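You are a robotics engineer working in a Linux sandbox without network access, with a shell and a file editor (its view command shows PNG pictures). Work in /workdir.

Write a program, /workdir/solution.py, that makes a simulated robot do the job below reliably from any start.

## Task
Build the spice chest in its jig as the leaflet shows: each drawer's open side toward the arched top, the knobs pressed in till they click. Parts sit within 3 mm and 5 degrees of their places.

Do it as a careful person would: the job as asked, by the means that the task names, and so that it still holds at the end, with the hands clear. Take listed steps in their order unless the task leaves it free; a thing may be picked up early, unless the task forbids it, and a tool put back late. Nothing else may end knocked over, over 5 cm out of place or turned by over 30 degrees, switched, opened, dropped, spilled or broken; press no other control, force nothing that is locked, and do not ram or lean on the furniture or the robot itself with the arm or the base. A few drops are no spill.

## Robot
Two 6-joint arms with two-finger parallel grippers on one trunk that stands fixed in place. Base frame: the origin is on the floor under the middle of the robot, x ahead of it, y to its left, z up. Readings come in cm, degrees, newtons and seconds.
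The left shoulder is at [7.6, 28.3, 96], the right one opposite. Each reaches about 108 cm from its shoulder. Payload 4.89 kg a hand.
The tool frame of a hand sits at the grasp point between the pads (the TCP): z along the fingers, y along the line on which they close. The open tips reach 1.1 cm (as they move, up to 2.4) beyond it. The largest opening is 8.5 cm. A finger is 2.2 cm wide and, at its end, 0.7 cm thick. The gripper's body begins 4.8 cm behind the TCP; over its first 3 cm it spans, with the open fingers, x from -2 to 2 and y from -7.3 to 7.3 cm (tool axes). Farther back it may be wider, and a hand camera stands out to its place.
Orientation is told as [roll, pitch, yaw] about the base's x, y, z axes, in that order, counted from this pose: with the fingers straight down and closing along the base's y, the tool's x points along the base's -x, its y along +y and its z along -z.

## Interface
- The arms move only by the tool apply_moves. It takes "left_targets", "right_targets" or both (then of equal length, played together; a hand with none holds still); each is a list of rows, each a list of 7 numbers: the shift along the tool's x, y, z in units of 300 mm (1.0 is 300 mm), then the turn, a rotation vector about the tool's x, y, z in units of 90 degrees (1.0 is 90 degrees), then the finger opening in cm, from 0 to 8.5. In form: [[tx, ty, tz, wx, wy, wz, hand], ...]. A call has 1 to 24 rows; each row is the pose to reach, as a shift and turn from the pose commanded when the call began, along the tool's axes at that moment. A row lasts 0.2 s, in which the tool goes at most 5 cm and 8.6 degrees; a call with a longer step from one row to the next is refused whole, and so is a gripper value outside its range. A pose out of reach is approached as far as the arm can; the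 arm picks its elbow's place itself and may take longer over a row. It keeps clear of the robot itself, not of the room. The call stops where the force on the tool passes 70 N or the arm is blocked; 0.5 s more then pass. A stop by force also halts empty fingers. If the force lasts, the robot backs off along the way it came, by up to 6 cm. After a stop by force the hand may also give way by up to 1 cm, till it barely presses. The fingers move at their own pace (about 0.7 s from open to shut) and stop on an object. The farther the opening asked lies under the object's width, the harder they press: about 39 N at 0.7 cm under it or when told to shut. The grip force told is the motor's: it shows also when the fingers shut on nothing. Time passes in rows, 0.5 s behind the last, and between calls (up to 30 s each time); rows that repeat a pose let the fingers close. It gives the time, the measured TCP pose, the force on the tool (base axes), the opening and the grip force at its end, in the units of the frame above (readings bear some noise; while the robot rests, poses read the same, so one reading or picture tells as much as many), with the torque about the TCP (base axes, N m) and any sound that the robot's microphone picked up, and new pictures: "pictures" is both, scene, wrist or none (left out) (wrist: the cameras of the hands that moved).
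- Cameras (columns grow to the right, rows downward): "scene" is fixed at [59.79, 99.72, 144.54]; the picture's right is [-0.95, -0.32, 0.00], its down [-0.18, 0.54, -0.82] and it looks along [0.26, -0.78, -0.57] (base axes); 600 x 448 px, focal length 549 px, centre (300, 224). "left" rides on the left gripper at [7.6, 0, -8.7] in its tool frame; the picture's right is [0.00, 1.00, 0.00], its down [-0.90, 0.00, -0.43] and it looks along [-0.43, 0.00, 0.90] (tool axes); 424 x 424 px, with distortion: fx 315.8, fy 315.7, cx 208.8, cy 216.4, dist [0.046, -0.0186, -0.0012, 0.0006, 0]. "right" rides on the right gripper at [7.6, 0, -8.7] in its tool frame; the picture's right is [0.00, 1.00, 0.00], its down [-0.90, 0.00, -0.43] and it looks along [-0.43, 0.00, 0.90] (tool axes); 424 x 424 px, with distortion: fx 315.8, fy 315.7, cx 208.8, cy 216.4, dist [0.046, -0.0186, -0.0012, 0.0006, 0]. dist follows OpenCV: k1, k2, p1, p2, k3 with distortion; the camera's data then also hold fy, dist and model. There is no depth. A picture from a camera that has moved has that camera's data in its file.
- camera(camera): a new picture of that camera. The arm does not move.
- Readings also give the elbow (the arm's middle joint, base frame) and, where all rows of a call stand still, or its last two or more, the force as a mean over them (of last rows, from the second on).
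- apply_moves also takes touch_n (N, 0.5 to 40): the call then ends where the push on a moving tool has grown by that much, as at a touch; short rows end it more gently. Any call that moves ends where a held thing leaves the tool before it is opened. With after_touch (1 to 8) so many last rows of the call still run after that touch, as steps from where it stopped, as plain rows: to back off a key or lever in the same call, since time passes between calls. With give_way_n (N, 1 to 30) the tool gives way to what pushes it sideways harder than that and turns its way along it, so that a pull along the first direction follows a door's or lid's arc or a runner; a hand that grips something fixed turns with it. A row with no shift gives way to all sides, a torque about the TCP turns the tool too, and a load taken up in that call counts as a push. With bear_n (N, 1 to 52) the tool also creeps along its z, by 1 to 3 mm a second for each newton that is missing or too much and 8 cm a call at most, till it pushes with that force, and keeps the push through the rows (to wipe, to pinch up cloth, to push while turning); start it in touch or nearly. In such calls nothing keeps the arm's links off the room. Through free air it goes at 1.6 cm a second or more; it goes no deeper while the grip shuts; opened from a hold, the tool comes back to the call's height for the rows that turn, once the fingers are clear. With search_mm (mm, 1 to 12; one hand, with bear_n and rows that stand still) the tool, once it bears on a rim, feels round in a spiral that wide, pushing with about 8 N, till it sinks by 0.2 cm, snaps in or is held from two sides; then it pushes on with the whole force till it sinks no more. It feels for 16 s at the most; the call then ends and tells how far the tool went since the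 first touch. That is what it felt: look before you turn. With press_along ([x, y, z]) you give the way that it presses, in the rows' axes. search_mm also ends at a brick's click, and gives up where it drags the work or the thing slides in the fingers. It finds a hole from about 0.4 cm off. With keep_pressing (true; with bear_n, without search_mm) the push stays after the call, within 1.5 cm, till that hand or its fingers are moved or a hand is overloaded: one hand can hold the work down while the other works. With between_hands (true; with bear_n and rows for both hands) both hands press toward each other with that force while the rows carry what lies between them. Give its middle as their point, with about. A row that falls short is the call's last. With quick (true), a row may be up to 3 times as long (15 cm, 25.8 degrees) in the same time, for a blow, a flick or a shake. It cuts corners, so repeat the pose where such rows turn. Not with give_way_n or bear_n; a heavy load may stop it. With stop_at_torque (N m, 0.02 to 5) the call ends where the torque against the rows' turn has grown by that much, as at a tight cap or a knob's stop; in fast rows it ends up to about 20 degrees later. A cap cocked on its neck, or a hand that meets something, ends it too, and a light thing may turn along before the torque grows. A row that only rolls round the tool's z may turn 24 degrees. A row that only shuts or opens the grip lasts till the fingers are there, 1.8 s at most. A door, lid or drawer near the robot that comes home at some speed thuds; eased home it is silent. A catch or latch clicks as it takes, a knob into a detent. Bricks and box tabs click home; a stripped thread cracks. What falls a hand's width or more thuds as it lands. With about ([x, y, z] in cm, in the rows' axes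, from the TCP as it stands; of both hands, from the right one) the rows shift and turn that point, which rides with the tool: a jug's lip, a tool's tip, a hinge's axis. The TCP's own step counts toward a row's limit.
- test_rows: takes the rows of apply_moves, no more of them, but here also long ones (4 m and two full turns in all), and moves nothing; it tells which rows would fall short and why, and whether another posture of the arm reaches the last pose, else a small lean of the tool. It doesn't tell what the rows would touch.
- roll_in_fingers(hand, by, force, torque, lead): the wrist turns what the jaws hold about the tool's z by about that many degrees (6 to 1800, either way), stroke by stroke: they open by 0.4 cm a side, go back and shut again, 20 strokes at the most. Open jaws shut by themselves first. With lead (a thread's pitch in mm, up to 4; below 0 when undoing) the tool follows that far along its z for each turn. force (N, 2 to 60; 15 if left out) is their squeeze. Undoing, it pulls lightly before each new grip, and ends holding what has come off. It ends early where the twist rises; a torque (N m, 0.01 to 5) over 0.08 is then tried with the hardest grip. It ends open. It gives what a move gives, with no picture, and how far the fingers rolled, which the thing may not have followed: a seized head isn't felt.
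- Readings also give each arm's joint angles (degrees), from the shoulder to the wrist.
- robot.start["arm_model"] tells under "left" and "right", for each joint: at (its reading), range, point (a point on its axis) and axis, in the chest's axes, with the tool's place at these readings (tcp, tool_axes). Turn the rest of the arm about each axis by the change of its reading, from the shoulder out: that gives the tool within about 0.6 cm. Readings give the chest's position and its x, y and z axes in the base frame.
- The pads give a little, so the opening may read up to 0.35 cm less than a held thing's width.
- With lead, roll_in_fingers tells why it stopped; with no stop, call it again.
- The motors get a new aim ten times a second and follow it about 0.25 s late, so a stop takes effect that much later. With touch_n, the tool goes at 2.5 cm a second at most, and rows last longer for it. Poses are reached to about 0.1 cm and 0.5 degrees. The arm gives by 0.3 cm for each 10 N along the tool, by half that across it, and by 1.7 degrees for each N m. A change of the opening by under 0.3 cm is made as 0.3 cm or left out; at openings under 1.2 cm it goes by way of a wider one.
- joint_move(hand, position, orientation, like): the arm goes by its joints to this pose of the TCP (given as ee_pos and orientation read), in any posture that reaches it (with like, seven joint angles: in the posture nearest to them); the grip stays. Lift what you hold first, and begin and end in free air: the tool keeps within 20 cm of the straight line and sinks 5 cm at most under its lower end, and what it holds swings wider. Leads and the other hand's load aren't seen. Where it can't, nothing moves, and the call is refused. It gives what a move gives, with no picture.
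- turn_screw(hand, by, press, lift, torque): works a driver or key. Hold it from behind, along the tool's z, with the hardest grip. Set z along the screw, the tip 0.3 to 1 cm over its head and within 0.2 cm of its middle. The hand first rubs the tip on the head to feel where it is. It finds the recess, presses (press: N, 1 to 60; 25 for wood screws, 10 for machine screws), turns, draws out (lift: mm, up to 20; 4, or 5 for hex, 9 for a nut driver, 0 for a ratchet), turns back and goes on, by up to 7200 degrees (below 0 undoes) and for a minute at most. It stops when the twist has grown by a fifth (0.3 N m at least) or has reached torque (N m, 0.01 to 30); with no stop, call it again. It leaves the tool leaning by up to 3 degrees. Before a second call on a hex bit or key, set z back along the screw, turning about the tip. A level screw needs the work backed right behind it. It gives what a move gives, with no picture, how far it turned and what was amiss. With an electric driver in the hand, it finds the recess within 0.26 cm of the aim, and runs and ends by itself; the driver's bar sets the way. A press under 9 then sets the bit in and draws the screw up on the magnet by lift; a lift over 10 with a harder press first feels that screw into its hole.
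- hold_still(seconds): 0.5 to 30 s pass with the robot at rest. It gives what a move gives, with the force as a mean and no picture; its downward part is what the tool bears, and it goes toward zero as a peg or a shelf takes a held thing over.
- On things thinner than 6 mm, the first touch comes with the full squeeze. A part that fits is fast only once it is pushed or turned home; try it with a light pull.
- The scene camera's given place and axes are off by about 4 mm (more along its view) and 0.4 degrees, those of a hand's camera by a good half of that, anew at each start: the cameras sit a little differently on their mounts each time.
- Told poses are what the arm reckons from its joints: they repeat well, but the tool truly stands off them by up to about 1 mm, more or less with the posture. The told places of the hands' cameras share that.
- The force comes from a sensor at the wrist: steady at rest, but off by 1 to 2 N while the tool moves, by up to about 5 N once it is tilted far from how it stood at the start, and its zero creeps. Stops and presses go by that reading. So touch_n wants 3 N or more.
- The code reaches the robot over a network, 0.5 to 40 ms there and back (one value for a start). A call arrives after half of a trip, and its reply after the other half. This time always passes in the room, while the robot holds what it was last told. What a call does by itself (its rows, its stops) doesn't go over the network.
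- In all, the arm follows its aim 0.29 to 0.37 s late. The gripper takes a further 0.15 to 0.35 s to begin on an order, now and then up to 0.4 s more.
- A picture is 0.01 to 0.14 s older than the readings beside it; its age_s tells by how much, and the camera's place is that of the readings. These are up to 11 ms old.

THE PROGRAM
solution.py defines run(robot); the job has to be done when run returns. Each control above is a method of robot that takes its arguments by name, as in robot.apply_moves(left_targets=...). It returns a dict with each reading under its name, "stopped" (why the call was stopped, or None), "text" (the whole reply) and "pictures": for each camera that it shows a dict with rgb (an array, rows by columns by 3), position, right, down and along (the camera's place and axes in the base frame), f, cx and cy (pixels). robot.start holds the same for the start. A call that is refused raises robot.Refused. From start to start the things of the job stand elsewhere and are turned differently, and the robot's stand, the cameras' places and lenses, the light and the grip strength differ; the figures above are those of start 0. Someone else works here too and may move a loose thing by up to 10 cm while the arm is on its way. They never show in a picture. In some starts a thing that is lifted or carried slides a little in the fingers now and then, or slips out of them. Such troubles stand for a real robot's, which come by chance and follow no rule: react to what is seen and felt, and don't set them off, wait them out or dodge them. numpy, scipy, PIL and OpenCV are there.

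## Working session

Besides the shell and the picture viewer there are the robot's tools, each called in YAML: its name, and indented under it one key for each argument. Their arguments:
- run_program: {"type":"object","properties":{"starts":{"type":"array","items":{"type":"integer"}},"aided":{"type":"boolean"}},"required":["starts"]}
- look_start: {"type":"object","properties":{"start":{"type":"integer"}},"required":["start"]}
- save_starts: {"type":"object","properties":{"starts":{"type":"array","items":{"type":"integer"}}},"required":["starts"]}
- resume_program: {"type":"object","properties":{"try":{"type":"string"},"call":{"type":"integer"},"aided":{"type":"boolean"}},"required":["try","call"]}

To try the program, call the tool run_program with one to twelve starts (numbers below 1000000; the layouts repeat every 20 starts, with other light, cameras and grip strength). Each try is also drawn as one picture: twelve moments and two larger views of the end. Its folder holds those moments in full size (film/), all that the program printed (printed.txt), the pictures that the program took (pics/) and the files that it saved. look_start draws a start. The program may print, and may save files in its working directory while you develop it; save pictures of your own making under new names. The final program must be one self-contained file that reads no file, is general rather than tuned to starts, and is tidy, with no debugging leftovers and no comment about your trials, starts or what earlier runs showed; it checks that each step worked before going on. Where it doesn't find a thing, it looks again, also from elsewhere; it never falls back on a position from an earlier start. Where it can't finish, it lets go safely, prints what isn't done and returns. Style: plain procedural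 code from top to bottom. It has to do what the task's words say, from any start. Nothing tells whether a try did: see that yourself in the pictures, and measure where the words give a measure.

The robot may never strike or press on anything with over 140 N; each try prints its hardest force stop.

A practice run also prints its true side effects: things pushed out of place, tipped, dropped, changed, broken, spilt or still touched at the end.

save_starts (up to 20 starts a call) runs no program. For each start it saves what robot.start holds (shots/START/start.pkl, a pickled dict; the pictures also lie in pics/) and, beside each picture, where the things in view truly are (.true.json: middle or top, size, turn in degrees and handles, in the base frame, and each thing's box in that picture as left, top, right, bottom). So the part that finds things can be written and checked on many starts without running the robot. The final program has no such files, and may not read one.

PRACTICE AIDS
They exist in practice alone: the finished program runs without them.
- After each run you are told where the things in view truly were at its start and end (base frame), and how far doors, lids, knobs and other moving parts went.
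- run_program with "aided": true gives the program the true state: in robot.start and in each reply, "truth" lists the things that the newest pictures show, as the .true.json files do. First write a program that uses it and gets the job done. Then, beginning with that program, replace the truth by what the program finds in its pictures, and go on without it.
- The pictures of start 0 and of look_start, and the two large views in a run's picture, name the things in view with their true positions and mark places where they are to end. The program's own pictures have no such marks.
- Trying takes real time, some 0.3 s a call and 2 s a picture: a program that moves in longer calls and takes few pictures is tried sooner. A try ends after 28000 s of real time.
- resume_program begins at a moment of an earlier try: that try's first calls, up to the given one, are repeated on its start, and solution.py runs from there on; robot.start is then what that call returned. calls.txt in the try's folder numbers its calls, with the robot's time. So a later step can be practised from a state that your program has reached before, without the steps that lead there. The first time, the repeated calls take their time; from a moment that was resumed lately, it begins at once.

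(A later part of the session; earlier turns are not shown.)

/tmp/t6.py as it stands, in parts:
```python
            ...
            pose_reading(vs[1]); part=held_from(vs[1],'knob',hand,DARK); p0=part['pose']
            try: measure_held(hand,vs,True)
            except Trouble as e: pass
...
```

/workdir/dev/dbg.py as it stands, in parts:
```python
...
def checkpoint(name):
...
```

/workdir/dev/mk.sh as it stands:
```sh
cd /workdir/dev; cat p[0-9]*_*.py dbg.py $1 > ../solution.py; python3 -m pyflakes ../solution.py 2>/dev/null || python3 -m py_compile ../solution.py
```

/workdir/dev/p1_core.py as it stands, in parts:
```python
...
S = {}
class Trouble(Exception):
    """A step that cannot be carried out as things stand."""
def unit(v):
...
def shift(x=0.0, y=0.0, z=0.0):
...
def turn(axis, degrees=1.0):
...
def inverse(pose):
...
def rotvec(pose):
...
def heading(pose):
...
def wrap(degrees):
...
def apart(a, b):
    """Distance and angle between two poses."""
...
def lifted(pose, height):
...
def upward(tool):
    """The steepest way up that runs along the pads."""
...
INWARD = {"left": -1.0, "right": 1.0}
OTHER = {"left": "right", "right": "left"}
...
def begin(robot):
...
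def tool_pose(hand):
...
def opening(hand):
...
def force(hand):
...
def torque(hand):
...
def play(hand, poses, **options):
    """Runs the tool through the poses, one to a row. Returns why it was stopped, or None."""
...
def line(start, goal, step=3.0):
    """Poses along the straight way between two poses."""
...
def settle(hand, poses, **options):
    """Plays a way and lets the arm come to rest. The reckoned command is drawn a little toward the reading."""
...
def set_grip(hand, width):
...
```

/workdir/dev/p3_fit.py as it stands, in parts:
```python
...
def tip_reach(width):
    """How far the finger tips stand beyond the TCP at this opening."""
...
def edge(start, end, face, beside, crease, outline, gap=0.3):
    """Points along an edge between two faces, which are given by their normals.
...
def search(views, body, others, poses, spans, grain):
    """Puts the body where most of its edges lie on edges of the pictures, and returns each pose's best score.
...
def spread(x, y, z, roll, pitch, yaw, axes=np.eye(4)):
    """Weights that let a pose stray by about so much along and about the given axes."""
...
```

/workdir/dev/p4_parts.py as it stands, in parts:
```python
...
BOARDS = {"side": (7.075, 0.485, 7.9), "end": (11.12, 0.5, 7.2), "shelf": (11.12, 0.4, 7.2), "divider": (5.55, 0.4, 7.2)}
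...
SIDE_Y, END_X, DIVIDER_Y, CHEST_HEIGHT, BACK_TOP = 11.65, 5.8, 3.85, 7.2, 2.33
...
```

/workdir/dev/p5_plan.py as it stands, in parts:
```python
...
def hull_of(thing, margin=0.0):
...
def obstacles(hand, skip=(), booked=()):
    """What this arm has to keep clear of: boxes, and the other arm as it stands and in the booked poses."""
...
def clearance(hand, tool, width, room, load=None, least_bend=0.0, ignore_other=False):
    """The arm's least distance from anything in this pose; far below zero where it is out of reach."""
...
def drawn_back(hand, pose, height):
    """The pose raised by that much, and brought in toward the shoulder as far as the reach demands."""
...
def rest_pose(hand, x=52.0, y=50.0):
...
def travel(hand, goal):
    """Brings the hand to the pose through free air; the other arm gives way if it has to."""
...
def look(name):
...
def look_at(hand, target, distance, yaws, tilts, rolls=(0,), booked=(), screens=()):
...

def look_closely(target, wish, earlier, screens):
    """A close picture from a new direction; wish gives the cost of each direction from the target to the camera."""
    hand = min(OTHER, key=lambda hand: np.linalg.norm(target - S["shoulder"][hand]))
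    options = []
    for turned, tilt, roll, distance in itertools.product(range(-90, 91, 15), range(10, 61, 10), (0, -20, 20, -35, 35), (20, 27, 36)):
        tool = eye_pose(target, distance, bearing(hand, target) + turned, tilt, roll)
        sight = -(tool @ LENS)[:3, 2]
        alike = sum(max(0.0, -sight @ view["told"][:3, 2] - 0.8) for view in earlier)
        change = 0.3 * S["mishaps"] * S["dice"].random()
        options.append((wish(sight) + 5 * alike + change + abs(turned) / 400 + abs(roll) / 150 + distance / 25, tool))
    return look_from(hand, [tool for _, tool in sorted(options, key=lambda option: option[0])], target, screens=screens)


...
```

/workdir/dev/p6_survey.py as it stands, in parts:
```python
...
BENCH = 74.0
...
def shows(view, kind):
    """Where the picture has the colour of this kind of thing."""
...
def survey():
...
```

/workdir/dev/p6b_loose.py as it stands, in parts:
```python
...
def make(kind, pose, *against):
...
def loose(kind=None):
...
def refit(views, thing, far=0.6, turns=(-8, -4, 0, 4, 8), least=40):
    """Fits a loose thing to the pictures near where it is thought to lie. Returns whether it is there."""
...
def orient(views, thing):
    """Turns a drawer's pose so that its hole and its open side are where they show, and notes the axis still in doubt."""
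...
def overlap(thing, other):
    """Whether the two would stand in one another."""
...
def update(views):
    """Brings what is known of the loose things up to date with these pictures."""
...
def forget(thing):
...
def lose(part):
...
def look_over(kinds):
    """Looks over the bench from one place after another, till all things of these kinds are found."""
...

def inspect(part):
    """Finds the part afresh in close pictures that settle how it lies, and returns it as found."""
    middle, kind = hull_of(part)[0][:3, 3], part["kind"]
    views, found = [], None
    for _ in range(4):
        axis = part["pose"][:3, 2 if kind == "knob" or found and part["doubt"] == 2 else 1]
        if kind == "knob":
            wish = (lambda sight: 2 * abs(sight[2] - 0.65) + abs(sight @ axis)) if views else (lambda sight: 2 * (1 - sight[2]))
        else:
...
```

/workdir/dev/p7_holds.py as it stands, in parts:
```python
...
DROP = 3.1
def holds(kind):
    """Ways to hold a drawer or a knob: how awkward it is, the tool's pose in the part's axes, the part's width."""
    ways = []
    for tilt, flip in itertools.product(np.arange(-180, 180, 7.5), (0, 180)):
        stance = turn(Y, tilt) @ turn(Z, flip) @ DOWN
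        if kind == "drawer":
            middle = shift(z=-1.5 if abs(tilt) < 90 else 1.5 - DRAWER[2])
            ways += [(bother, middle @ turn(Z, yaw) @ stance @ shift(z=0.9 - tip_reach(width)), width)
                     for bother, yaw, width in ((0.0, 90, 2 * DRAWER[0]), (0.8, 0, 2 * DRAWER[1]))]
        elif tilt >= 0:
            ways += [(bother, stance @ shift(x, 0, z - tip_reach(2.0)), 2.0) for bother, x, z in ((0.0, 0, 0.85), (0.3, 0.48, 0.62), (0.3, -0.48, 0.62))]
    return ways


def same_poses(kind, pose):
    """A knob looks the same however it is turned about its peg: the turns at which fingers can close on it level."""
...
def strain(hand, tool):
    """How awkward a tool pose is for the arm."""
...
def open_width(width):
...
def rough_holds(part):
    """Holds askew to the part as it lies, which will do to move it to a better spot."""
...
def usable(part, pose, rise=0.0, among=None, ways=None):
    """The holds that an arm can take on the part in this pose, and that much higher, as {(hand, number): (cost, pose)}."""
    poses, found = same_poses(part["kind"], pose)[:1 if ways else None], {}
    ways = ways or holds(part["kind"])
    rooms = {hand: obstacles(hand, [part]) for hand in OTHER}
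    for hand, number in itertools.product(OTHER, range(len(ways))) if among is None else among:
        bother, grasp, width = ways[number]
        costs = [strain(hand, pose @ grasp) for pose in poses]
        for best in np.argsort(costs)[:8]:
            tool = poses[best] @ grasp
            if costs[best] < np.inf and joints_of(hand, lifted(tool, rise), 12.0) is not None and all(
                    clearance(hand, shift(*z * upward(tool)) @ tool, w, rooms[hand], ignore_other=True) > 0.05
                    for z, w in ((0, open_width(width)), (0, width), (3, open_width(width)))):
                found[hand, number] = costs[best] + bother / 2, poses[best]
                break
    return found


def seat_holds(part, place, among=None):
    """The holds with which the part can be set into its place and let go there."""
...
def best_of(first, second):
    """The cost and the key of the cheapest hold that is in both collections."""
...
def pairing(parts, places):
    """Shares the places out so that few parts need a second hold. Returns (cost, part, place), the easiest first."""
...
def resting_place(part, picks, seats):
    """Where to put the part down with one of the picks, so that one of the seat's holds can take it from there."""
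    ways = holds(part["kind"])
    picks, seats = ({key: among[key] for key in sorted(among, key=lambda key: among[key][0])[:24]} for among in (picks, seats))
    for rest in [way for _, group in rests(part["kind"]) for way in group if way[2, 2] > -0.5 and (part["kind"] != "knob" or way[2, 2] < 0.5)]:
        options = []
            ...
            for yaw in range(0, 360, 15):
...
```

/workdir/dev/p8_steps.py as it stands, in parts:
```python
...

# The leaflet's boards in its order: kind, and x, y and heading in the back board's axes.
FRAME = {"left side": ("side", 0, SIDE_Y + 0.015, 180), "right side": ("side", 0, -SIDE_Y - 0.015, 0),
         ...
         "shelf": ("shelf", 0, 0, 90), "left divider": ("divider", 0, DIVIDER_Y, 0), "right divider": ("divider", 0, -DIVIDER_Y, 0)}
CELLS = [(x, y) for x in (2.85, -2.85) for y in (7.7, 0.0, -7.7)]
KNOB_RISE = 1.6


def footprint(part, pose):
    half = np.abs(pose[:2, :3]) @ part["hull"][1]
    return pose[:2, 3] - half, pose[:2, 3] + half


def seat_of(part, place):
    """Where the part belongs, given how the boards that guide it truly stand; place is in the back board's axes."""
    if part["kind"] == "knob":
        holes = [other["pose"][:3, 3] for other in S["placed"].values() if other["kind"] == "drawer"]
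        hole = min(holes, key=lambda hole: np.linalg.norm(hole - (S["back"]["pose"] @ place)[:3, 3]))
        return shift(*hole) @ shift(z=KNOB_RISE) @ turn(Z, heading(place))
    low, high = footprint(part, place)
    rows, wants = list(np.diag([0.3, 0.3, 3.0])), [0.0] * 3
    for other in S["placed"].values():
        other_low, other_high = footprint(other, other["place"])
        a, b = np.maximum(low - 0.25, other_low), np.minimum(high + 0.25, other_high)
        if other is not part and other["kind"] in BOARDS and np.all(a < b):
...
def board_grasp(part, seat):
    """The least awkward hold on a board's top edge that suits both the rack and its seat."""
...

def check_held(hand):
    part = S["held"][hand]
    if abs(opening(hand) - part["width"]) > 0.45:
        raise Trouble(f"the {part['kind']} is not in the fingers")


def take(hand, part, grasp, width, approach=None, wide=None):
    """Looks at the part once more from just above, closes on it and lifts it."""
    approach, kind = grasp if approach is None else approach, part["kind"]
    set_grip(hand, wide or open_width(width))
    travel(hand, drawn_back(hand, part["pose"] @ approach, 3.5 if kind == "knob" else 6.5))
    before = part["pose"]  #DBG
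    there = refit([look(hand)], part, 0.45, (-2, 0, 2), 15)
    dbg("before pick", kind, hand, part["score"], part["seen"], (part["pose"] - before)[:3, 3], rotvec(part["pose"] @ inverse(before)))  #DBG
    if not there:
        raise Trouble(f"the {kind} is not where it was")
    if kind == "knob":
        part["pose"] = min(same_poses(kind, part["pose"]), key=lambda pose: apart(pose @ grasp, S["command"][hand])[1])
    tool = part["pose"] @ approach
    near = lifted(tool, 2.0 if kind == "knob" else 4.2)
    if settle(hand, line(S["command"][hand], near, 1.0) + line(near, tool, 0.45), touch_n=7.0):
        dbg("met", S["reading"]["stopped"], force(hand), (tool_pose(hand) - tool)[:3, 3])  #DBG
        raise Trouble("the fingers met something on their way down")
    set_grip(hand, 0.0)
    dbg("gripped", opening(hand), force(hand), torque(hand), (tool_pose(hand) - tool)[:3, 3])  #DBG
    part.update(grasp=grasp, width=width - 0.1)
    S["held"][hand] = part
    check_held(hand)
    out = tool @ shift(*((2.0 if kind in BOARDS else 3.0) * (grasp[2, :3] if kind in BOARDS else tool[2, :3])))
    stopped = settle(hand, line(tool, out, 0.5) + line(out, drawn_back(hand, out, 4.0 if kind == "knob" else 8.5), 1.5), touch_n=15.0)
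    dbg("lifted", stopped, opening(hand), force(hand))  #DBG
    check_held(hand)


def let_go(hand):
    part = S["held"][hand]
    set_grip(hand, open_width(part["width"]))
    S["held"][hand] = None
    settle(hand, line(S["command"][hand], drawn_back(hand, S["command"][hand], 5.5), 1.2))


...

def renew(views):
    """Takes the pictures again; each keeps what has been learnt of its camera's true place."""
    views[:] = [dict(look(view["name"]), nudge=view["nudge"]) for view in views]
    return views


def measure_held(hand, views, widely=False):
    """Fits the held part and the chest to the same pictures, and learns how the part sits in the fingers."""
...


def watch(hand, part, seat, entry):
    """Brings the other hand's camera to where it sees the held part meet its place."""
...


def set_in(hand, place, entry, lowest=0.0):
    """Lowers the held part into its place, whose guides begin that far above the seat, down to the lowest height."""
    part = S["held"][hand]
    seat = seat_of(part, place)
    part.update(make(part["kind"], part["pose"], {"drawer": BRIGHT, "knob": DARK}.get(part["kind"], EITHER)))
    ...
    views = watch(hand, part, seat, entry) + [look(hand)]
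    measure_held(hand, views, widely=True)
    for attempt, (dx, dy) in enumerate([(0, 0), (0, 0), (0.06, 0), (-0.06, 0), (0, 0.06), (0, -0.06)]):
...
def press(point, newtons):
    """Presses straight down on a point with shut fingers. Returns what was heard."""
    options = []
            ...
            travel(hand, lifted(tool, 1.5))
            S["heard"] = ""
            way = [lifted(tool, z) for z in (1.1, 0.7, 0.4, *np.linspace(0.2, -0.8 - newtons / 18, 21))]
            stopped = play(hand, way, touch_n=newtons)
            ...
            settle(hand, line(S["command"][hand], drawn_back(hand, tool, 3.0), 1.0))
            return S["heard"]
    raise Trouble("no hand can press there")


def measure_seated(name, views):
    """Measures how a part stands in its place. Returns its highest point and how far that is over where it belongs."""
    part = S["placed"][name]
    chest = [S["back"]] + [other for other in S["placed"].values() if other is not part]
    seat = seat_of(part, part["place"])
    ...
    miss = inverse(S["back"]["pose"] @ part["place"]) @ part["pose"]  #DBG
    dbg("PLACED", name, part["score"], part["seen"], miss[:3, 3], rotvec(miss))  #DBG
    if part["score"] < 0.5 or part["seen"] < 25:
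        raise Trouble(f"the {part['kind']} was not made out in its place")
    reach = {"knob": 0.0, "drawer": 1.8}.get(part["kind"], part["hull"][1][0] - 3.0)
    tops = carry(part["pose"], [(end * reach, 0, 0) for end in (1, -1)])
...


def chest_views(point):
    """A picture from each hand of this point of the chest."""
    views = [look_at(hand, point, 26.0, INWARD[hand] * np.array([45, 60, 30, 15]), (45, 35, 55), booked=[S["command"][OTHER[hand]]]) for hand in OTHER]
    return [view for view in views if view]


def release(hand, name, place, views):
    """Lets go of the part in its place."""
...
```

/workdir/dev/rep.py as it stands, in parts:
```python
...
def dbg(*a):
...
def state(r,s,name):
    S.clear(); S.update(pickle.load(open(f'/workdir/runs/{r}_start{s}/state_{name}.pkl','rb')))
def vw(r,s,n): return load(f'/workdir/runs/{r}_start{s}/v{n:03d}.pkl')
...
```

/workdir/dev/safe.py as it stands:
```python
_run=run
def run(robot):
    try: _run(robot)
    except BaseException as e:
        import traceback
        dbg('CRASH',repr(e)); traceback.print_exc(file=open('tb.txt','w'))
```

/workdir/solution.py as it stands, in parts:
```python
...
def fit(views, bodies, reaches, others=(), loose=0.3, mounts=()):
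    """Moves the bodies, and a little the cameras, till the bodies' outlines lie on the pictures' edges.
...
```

```bash
cd /workdir/dev; cat > /tmp/rp.py <<'E'
def rep(f,*pairs):
    s=open('/workdir/dev/'+f).read()
    for a,b in pairs:
        assert s.count(a)==1,(f,a,s.count(a))
        s=s.replace(a,b)
    open('/workdir/dev/'+f,'w').write(s)
def cut(f,a,b,new):
    s=open('/workdir/dev/'+f).read()
    assert s.count(a)==1,(f,a,s.count(a))
    i=s.index(a); j=s.index(b,i+1) if b else len(s)
    open('/workdir/dev/'+f,'w').write(s[:i]+new+s[j:])
E
python3 - <<'E'
exec(open('/tmp/rp.py').read())
rep('p7_holds.py',
('''        elif tilt >= 0:
            ways += [(bother, stance @ shift(x, 0, z - tip_reach(2.0)), 2.0) for bother, x, z in ((0.0, 0, 0.85), (0.3, 0.48, 0.62), (0.3, -0.48, 0.62))]
''','''        elif tilt >= 0:
            spots = [(0.0, 0, 0.85), (0.3, 0.48, 0.62), (0.3, -0.48, 0.62)] + [(2.0, x, 0.25) for x in (0.55, -0.55) if tilt > 120]
            ways += [(bother, stance @ shift(x, 0, z - tip_reach(2.0)), 2.0) for bother, x, z in spots]
'''),
('''found[hand, number] = costs[best] + bother / 2, poses[best]''','''found[hand, number] = costs[best] + bother / 2 + 0.3 * S["mishaps"] * S["dice"].random(), poses[best]'''),
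('''    ways = holds(part["kind"])
    picks, seats = (''','''    if not picks:
        return None, None
    ways = holds(part["kind"])
    picks, seats = ('''))

cut('p6b_loose.py','def inspect(part):',None,'''def find_again(views, part):
    """Finds the part afresh in the pictures; what was known of it stays only if it fits better. None if it doesn't show."""
    forget(part)
    known, middle = list(S["things"]), hull_of(part)[0][:3, 3]
    update(views)
    fresh = [thing for thing in loose(part["kind"]) if not any(thing is old for old in known)]
    if refit(views, part) and all(part["score"] > thing["score"] + 0.05 for thing in S["things"] if overlap(part, thing) and thing["kind"] == part["kind"]):
        for thing in fresh:
            if overlap(part, thing):
                forget(thing)
        S["things"].append(part)
        if part["kind"] == "drawer":
            orient(views, part)
        return part
    return min(fresh, key=lambda thing: np.linalg.norm(hull_of(thing)[0][:3, 3] - middle), default=None)


def inspect(part):
    """Takes close pictures of the part till they settle how it lies, and returns it as found."""
    middle, kind = hull_of(part)[0][:3, 3], part["kind"]
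    views, found = [], None
    for _ in range(4):
        axis = part["pose"][:3, 2 if kind == "knob" or found and part["doubt"] == 2 else 1]
        if kind == "knob":
            wish = (lambda sight: 2 * abs(sight[2] - 0.65) + abs(sight @ axis)) if views else (lambda sight: 2 * (1 - sight[2]))
        else:
            wish = lambda sight: 3 * max(0.0, 0.6 - abs(sight @ axis)) + 2 * abs(sight[2] - 0.75)
        view = look_closely(middle, wish, views, [hull_of(thing) for thing in S["things"] if thing is not part])
        if view is None:
            break
        views.append(view)
        found = find_again(views, part)
        if found:
            part = found
            if np.linalg.norm(hull_of(part)[0][:3, 3] - middle) > 4.0:
                middle, views = hull_of(part)[0][:3, 3], []
            elif len(views) > 1 if kind == "knob" else part["doubt"] is None:
                break
        elif len(views) > 1:
            break
    if not found:
        lose(part)
        raise Trouble(f"the {kind} was not made out where it lay")
    return part
''')

cut('p8_steps.py',"# The leaflet's boards in its order",'def footprint','''CELLS = [(x, y) for x in (2.85, -2.85) for y in (7.7, 0.0, -7.7)]
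KNOB_RISE = 1.6
# The leaflet's steps: the kind of part, and its places as x, y and heading in the back board's axes.
STEPS = [("side", [(0, SIDE_Y + 0.015, 180)]), ("side", [(0, -SIDE_Y - 0.015, 0)]),
         ("end", [(END_X, 0, 90)]), ("end", [(-END_X, 0, -90)]), ("shelf", [(0, 0, 90), (0, 0, -90)]),
         ("divider", [(0, DIVIDER_Y, 0), (0, DIVIDER_Y, 180)]), ("divider", [(0, -DIVIDER_Y, 0), (0, -DIVIDER_Y, 180)]),
         ("drawer", [(x, y, -90) for x, y in CELLS]), ("knob", [(x, y, 0) for x, y in CELLS])]


def open_places():
    """The kind of part and the free places of the first step that is not done."""
    for kind, spots in STEPS:
        height = CHEST_HEIGHT + KNOB_RISE * (kind == "knob")
        places = [shift(x, y, height) @ turn(Z, yaw) for x, y, yaw in spots if (kind, x, y) not in S["placed"]]
        if places:
            return kind, places
    return None, []


''')
cut('p8_steps.py','def check_held(hand):','def renew(views):','''def check_held(hand):
    part = S["held"][hand]
    if opening(hand) < 0.5 or part["bound for"] is not None and abs(opening(hand) - part["width"]) > 0.45:
        raise Trouble(f"the {part['kind']} is not rightly in the fingers")


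def take(hand, part, grasp, width, place=None, approach=None, wide=None):
    """Looks at the part once more from just above, closes on it and lifts it, bound for that place or for none."""
    approach, kind = grasp if approach is None else approach, part["kind"]
    back = shift(*upward(part["pose"] @ grasp) * (2.0 if kind == "knob" else 4.2))
    set_grip(hand, wide or open_width(width))
    travel(hand, drawn_back(hand, back @ part["pose"] @ approach, 1.5 if kind == "knob" else 2.3))
    before = part["pose"]  #DBG
    there = refit([look(hand)], part, 0.45, (-2, 0, 2), 15)
    dbg("before pick", kind, hand, part["score"], part["seen"], (part["pose"] - before)[:3, 3], rotvec(part["pose"] @ inverse(before)))  #DBG
    if not there:
        lose(part)
        raise Trouble(f"the {kind} is not where it was")
    if kind == "knob":
        part["pose"] = min(same_poses(kind, part["pose"]), key=lambda pose: apart(pose @ grasp, S["command"][hand])[1])
    tool = part["pose"] @ approach
    if settle(hand, line(S["command"][hand], back @ tool, 1.0) + line(back @ tool, tool, 0.45), touch_n=7.0):
        dbg("met", S["reading"]["stopped"], force(hand), (tool_pose(hand) - tool)[:3, 3])  #DBG
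        settle(hand, line(S["command"][hand], back @ tool, 0.5))
        lose(part)
        raise Trouble("the fingers met something on their way down")
    set_grip(hand, 0.0)
    dbg("gripped", opening(hand), force(hand), torque(hand), (tool_pose(hand) - tool)[:3, 3])  #DBG
    part.update({"grasp": grasp, "width": width - 0.1, "bound for": place, "taken from": part["pose"]})
    S["held"][hand] = part
    check_held(hand)
    out = shift(*upward(tool) * (2.0 if kind in BOARDS else 3.0)) @ tool
    stopped = settle(hand, line(tool, out, 0.5) + line(out, drawn_back(hand, out, 4.0 if kind == "knob" else 8.5), 1.5), touch_n=15.0)
    dbg("lifted", stopped, opening(hand), force(hand))  #DBG
    if stopped:
        raise Trouble(f"the {kind} is caught")
    check_held(hand)


def let_go(hand):
    set_grip(hand, open_width(opening(hand)))
    S["held"][hand] = None
    settle(hand, line(S["command"][hand], drawn_back(hand, S["command"][hand], 5.5), 1.2))


def put_down(hand, pose):
    """Sets the held part down on the bench till it touches."""
    tool = pose @ S["held"][hand]["grasp"]
    travel(hand, lifted(tool, 4.0))
    check_held(hand)
    stopped = play(hand, line(lifted(tool, 4.0), lifted(tool, 0.5), 0.45) + [lifted(tool, z) for z in (0.3, 0.15, 0.05, 0, 0, 0)], touch_n=4.0)
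    dbg("put down", stopped is not None, tool[:3, 3], (tool_pose(hand) - tool)[:3, 3], force(hand))  #DBG
    let_go(hand)


def put_aside(hand):
    """Sets the held part down on a free spot, as it hangs in the fingers; a board is stood on its edge."""
    part, room = S["held"][hand], obstacles(hand)
    hanging = turn(Z, heading(part["pose"])) if part["kind"] in BOARDS else part["pose"]
    middle, half = hull_of(dict(part, pose=hanging))
    hanging = shift(*(np.abs(middle[2, :3]) @ half * Z - middle[:3, 3])) @ hanging
    options = [(strain(hand, pose @ part["grasp"]) + 0.1 * order + abs(yaw) / 200, pose)
               for order, spot in enumerate(free_spots(part)) for yaw in range(-180, 180, 15)
               for pose in [shift(*spot) @ turn(Z, yaw) @ hanging]]
    for cost, pose in sorted(options, key=lambda option: option[0]):
        if cost < np.inf and clearance(hand, lifted(pose @ part["grasp"], 0.3), open_width(opening(hand)), room, ignore_other=True) > 0.0:
            put_down(hand, pose)
            part["bound for"] = None
            return lose(part)
    raise Trouble(f"there is no room to put the {part['kind']} down")


''')
cut('p8_steps.py','def measure_held(','def watch(','''def measure_held(hand, views):
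    """Fits the held part and the chest to the same pictures, and learns how the part sits in the fingers."""
    part, tool = S["held"][hand], tool_pose(hand)
    closing = part["grasp"][:3, 1]
    square = np.round(closing) if part["kind"] != "knob" else unit(closing * (1, 1, 0))
    part["pose"] = tool @ inverse(turn(np.degrees(np.cross(closing, square))) @ part["grasp"])
    before = part["pose"]  #DBG
    chest = [S["back"], *S["placed"].values()]
    far, swing, grain = {"knob": (0.6, 5.0, 0.1), "drawer": (1.5, 2.5, 0.15)}.get(part["kind"], (1.8, 1.2, 0.15))
    part["spread"] = spread(0.3, 0.15, 0.3, 0.15, 3 * swing, 0.2, part["grasp"])
    pivot, stayed, slid = tool @ shift(z=1.0), dict(part), dict(part)
    poses = [lifted(pivot @ turn(Y, k * swing) @ inverse(pivot) @ part["pose"], -sag * far / 1.8) for k in range(-6, 7) for sag in range(5)]
    search(views, slid, chest, poses, (unit(np.cross(tool[:3, 1], Z)) * far, Z * far / 3.6), grain)
    for guess in (stayed, slid):
        fit([dict(view) for view in views], [guess], (4, 3, 2), chest, loose=0.8)
    part["pose"] = (slid if slid["score"] > stayed["score"] + 0.02 else stayed)["pose"]
    fit(views, [part, *chest], (4, 3, 2, 1.5), loose=0.8)
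    step = inverse(before) @ part["pose"]  #DBG
    dbg("held", part["score"], part["seen"], step[:3, 3], rotvec(step), stayed["score"], slid["score"], [round(b["score"], 1) for b in chest if b["seen"] > 30 and b["score"] < 0.7])  #DBG
    if part["score"] < (0.6 if part["kind"] == "knob" else 0.4):
        raise Trouble(f"the {part['kind']} in the fingers was not made out")
    part["grasp"] = inverse(part["pose"]) @ tool


''')
rep('p8_steps.py',('measure_held(hand, views, widely=True)','measure_held(hand, views)'),
('''def set_in(hand, place, entry, lowest=0.0):
    """Lowers the held part into its place, whose guides begin that far above the seat, down to the lowest height."""
    part = S["held"][hand]
''','''def entry_of(kind):
    """How far above its seat a part meets its guides."""
    return {"side": 0.7, "knob": 0.9}.get(kind, CHEST_HEIGHT)


def set_in(hand):
    """Lowers the held part into its place, as far as the fingers can go with it, and lets go."""
    part = S["held"][hand]
    place, entry, lowest = part["bound for"], entry_of(part["kind"]), {"drawer": DROP, "knob": 0.2}.get(part["kind"], 0.0)
'''),
('''            return views
        settle(''','''            let_go(hand)
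            S["views"] = renew(views)
            return note_placed(part, place)
        settle('''),
('def measure_seated(name, views):','def measure_seated(part, views):'),
('''    part = S["placed"][name]
    chest = [S["back"]] + [other''','''    chest = [S["back"]] + [other'''),
('dbg("PLACED", name,','dbg("PLACED", part["kind"], part["place"][:2, 3],'),
('''    if part["score"] < 0.5 or part["seen"] < 25:
        raise Trouble(f"the {part['kind']} was not made out in its place")
''','''    if part["score"] < 0.5 or part["seen"] < 25:
        return None, None
'''),
('''"""Measures how a part stands in its place. Returns its highest point and how far that is over where it belongs."""''',
'''"""Measures how a part stands in its place: its highest point and how far that is over where it belongs, or None twice."""'''),
('''            S["heard"] = ""
''',''),
('''            return S["heard"]
''','''            return
'''),
('''with shut fingers. Returns what was heard."""''','''with shut fingers."""'''))
cut('p8_steps.py','def release(hand',None,'''def note_placed(part, place):
    part.update(place=place, sure=False)
    S["placed"][(part["kind"], *place[:2, 3])] = part
    S["heard"] = ""


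def note_loose(part):
    del S["placed"][(part["kind"], *part.pop("place")[:2, 3])]
    part.update(make(part["kind"], part["pose"]))


def make_sure(part):
    """Sees to it that a part is right down in its place, and a knob clicked in."""
    pushes, unseen = [30.0, 35.0, 42.0, 50.0], 0
    while True:
        views, S["views"] = S["views"] or chest_views(part["pose"][:3, 3], unseen), []
        top, proud = measure_seated(part, views)
        if top is None:
            unseen += 1
            if unseen > 2:
                note_loose(part)
                lose(part)
                raise Trouble(f"the {part['kind']} was not made out in its place")
        elif proud < 0.15 and (part["kind"] != "knob" or not pushes):
            break
        elif not pushes:
            note_loose(part)
            raise Trouble(f"the {part['kind']} does not go home")
        else:
            press(top, pushes.pop(0))
            if part["kind"] == "knob" and ("snap" in S["heard"] or "click" in S["heard"]):
                part["pose"] = lifted(part["pose"], -proud)
                break
    part["sure"], S["mishaps"] = True, 0
    checkpoint(str(len(S["placed"])))  #DBG


# ---------------------------------------------------------------- fetching parts

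def take_anyhow(part):
    """Takes the part in any hold at all, so as to put it aside."""
    ways = rough_holds(part)
    picks = usable(part, part["pose"], ways=ways) if ways else {}
    if not picks:
        raise Trouble(f"the {part['kind']} cannot be taken as it lies")
    hand, number = min(picks, key=lambda key: picks[key][0])
    part["pose"] = picks[hand, number][1]
    dbg("plan rough", part["kind"], hand, part["pose"][:3, 3], picks[hand, number][0], ways[number][2])  #DBG
    take(hand, part, *ways[number][1:])


def fetch_board(kind, places):
    """Takes up the board that has to be turned least for its place."""
    part, place = min(itertools.product(loose(kind), places), key=lambda pair: abs(wrap(heading(S["back"]["pose"] @ pair[1]) - heading(pair[0]["pose"]))))
    grasp, approach, wide = board_grasp(part, seat_of(part, place))
    take("left", part, grasp, 2 * BOARDS[kind][1], place, approach, wide)


def fetch(kind, places):
    """Takes up a drawer or a knob for one of the places or, if no hold suits that, brings it to lie better."""
    _, part, place = pairing(loose(kind), places)[0]
    part = inspect(part)
    place = next((place for _, other, place in pairing(loose(kind), places) if other is part), place)
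    picks, seats = usable(part, part["pose"]), {} if part.get("doubt") else seat_holds(part, place)
    key, rest = best_of(picks, seats)[1], None
    if key is None:
        key, rest = resting_place(part, picks, seats)
    if key is None:
        return take_anyhow(part)
    hand, (_, grasp, width) = key[0], holds(kind)[key[1]]
    part["pose"] = picks[key][1]
    dbg("plan", kind, hand, part["pose"][:3, 3], "tilt", np.degrees(np.arccos(-(part["pose"] @ grasp)[2, 2])), np.degrees(np.arccos(-grasp[2, 2])), "camera up", grasp[2, 0], width, "via", None if rest is None else rest[:3, 3], place[:2, 3])  #DBG
    if rest is None:
        spin = heading(seats[key][1]) - heading(place) if kind == "knob" else 0.0
        take(hand, part, grasp, width, place @ turn(Z, spin))
    else:
        take(hand, part, grasp, width)
        put_down(hand, rest)
''')
rep('p8_steps.py',('''def chest_views(point):
    """A picture from each hand of this point of the chest."""
    views = [look_at(hand, point, 26.0, INWARD[hand] * np.array([45, 60, 30, 15]), (45, 35, 55), booked=[S["command"][OTHER[hand]]]) for hand in OTHER]
''','''def chest_views(point, change=0):
    """A picture from each hand of this point of the chest."""
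    yaws = np.roll([45, 60, 30, 15], change)
    views = [look_at(hand, point, 26.0, INWARD[hand] * yaws, np.roll((45, 55, 35), change)) for hand in OTHER]
'''))
open('/workdir/dev/p9_run.py','w').write('''

# ---------------------------------------------------------------- mishaps

def seek(part):
    """Looks round the spot where a part was last known to be, till one more of its kind shows."""
    kind, count, views = part["kind"], len(loose(part["kind"])), []
    middle = hull_of(part)[0][:3, 3] * (1, 1, 0) + (BENCH + 3.0) * Z
    for _ in range(4):
        view = look_closely(middle, lambda sight: 2 * abs(sight[2] - 0.85), views, [], (34, 40))
        views += [view] if view else []
        if len(views) >= 2:
            update(views)
            if len(loose(kind)) > count:
                break
    dbg("seek", kind, len(loose(kind)) > count, len(views))  #DBG
    S["lost"] = [other for other in S["lost"] if other is not part]
    if kind in BOARDS: raise RuntimeError("board lost")  #DBG


def recover():
    """After a mishap: finds out whether a part is still in the fingers, and gets the hands clear."""
    S["mishaps"] += 1
    for hand in OTHER:
        part, rise = S["held"][hand], 6.0 * (S["command"][hand][2, 3] < BENCH + 20)
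        if part is not None:
            play(hand, [S["command"][hand]] * 5)
            if opening(hand) < 0.5:
                dbg("LOST", part["kind"], opening(hand), tool_pose(hand)[:3, 3], part["pose"][:3, 3])  #DBG
                S["held"][hand] = None
                lose(part)
            else:
                middle, half = hull_of(part)
                rise = BENCH + BACK_TOP + CHEST_HEIGHT + 2.0 - middle[2, 3] + np.abs(middle[2, :3]) @ half
                if abs(opening(hand) - part["width"]) > 0.45 or S["mishaps"] % 3 == 0:
                    part["bound for"] = None
        if rise > 0:
            settle(hand, line(S["command"][hand], drawn_back(hand, S["command"][hand], rise), 1.0), touch_n=25.0)


# ---------------------------------------------------------------- the job

def next_step():
    """Does the next thing that is to be done. Returns whether the chest is finished."""
    hand = next((hand for hand in OTHER if S["held"][hand] is not None), None)
    unsure = [part for part in S["placed"].values() if not part["sure"]]
    kind, places = open_places()
    if hand and S["held"][hand]["bound for"] is None:
        put_aside(hand)
    elif hand:
        set_in(hand)
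    elif S["lost"]:
        seek(S["lost"][0])
    elif unsure:
        make_sure(unsure[0])
    elif not places:
        return True
    elif not loose(kind):
        look_over([kind])
        if not loose(kind):
            raise Trouble(f"no {kind} is to be seen")
    elif kind in BOARDS:
        fetch_board(kind, places)
    else:
        fetch(kind, places)
    return False


def build():
    for _ in range(200):
        try:
            if next_step():
                return
        except Trouble as trouble:
            dbg("TROUBLE", trouble, S["reading"]["stopped"])  #DBG
            if S["mishaps"] >= 9:
                raise
            recover()
    raise Trouble("the work does not come to an end")


def run(robot):
    begin(robot)
    survey()
    travel("left", rest_pose("left"))
    look_over(["block", "drawer"])
    del S["fixtures"]["unseen"]
    checkpoint("survey")  #DBG
    build()
    for hand in OTHER:
        travel(hand, rest_pose(hand))
    dbg("DONE")  #DBG
''')
rep('p5_plan.py',('def look_closely(target, wish, earlier, screens):','def look_closely(target, wish, earlier, screens, distances=(20, 27, 36)):'),('(0, -20, 20, -35, 35), (20, 27, 36)):','(0, -20, 20, -35, 35), distances):'))
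E
sh mk.sh safe.py; python3 /tmp/t7.py | tail -1; python3 /tmp/t6.py 2>&1 | head -0; sed -i 's/measure_held(hand,vs,True)/measure_held(hand,vs)/' /tmp/t6.py; python3 /tmp/t6.py | awk '$5<0.93 || $2==152'
```

```text
40 166 0.84 -> 0.91 87.0 [ 0.01 -0.05 -0.  ] -1.1
45 152 0.38 -> 1.0 70.0 [ 0.05 -0.06  0.02] 0.1
46 144 0.58 -> 0.92 77.0 [0.03 0.03 0.15] -2.4
46 153 0.66 -> 0.91 109.0 [ 0.01  0.02 -0.08] -1.4Traceback (most recent call last):
  File "/tmp/t7.py", line 10, in <module>
    ways=rough_holds(t); q=usable(t,t['pose'],ways=ways)
                           ~~~~~~^^^^^^^^^^^^^^^^^^^^^^^
  File "<string>", line 71, in usable
KeyError: 'mishaps'
```

```bash
cd /workdir/dev; python3 - <<'E'
exec(open('/tmp/rp.py').read())
cut('p9_run.py','def build():','def run(','''def build():
    """Works through the leaflet, and goes at a step afresh after each mishap."""
    upset = False
    for _ in range(200):
        try:
            if upset:
                recover()
            upset = False
            if next_step():
                return
        except (Trouble, S["robot"].Refused) as trouble:
            dbg("TROUBLE", trouble, S["reading"]["stopped"])  #DBG
            upset = True
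            S["mishaps"] += 1
            if S["mishaps"] > 9:
                raise
    raise Trouble("the work does not come to an end")


''')
rep('p9_run.py',('''    S["mishaps"] += 1
    for hand''','''    for hand'''))
rep('rep.py',("S.clear(); S.update(pickle","S.clear(); S.update(lost=[],views=[],mishaps=0,dice=np.random.default_rng(0)); S.update(pickle"))
E
sh mk.sh safe.py; python3 /tmp/t7.py | tail -1
```

```text
on head 22
```

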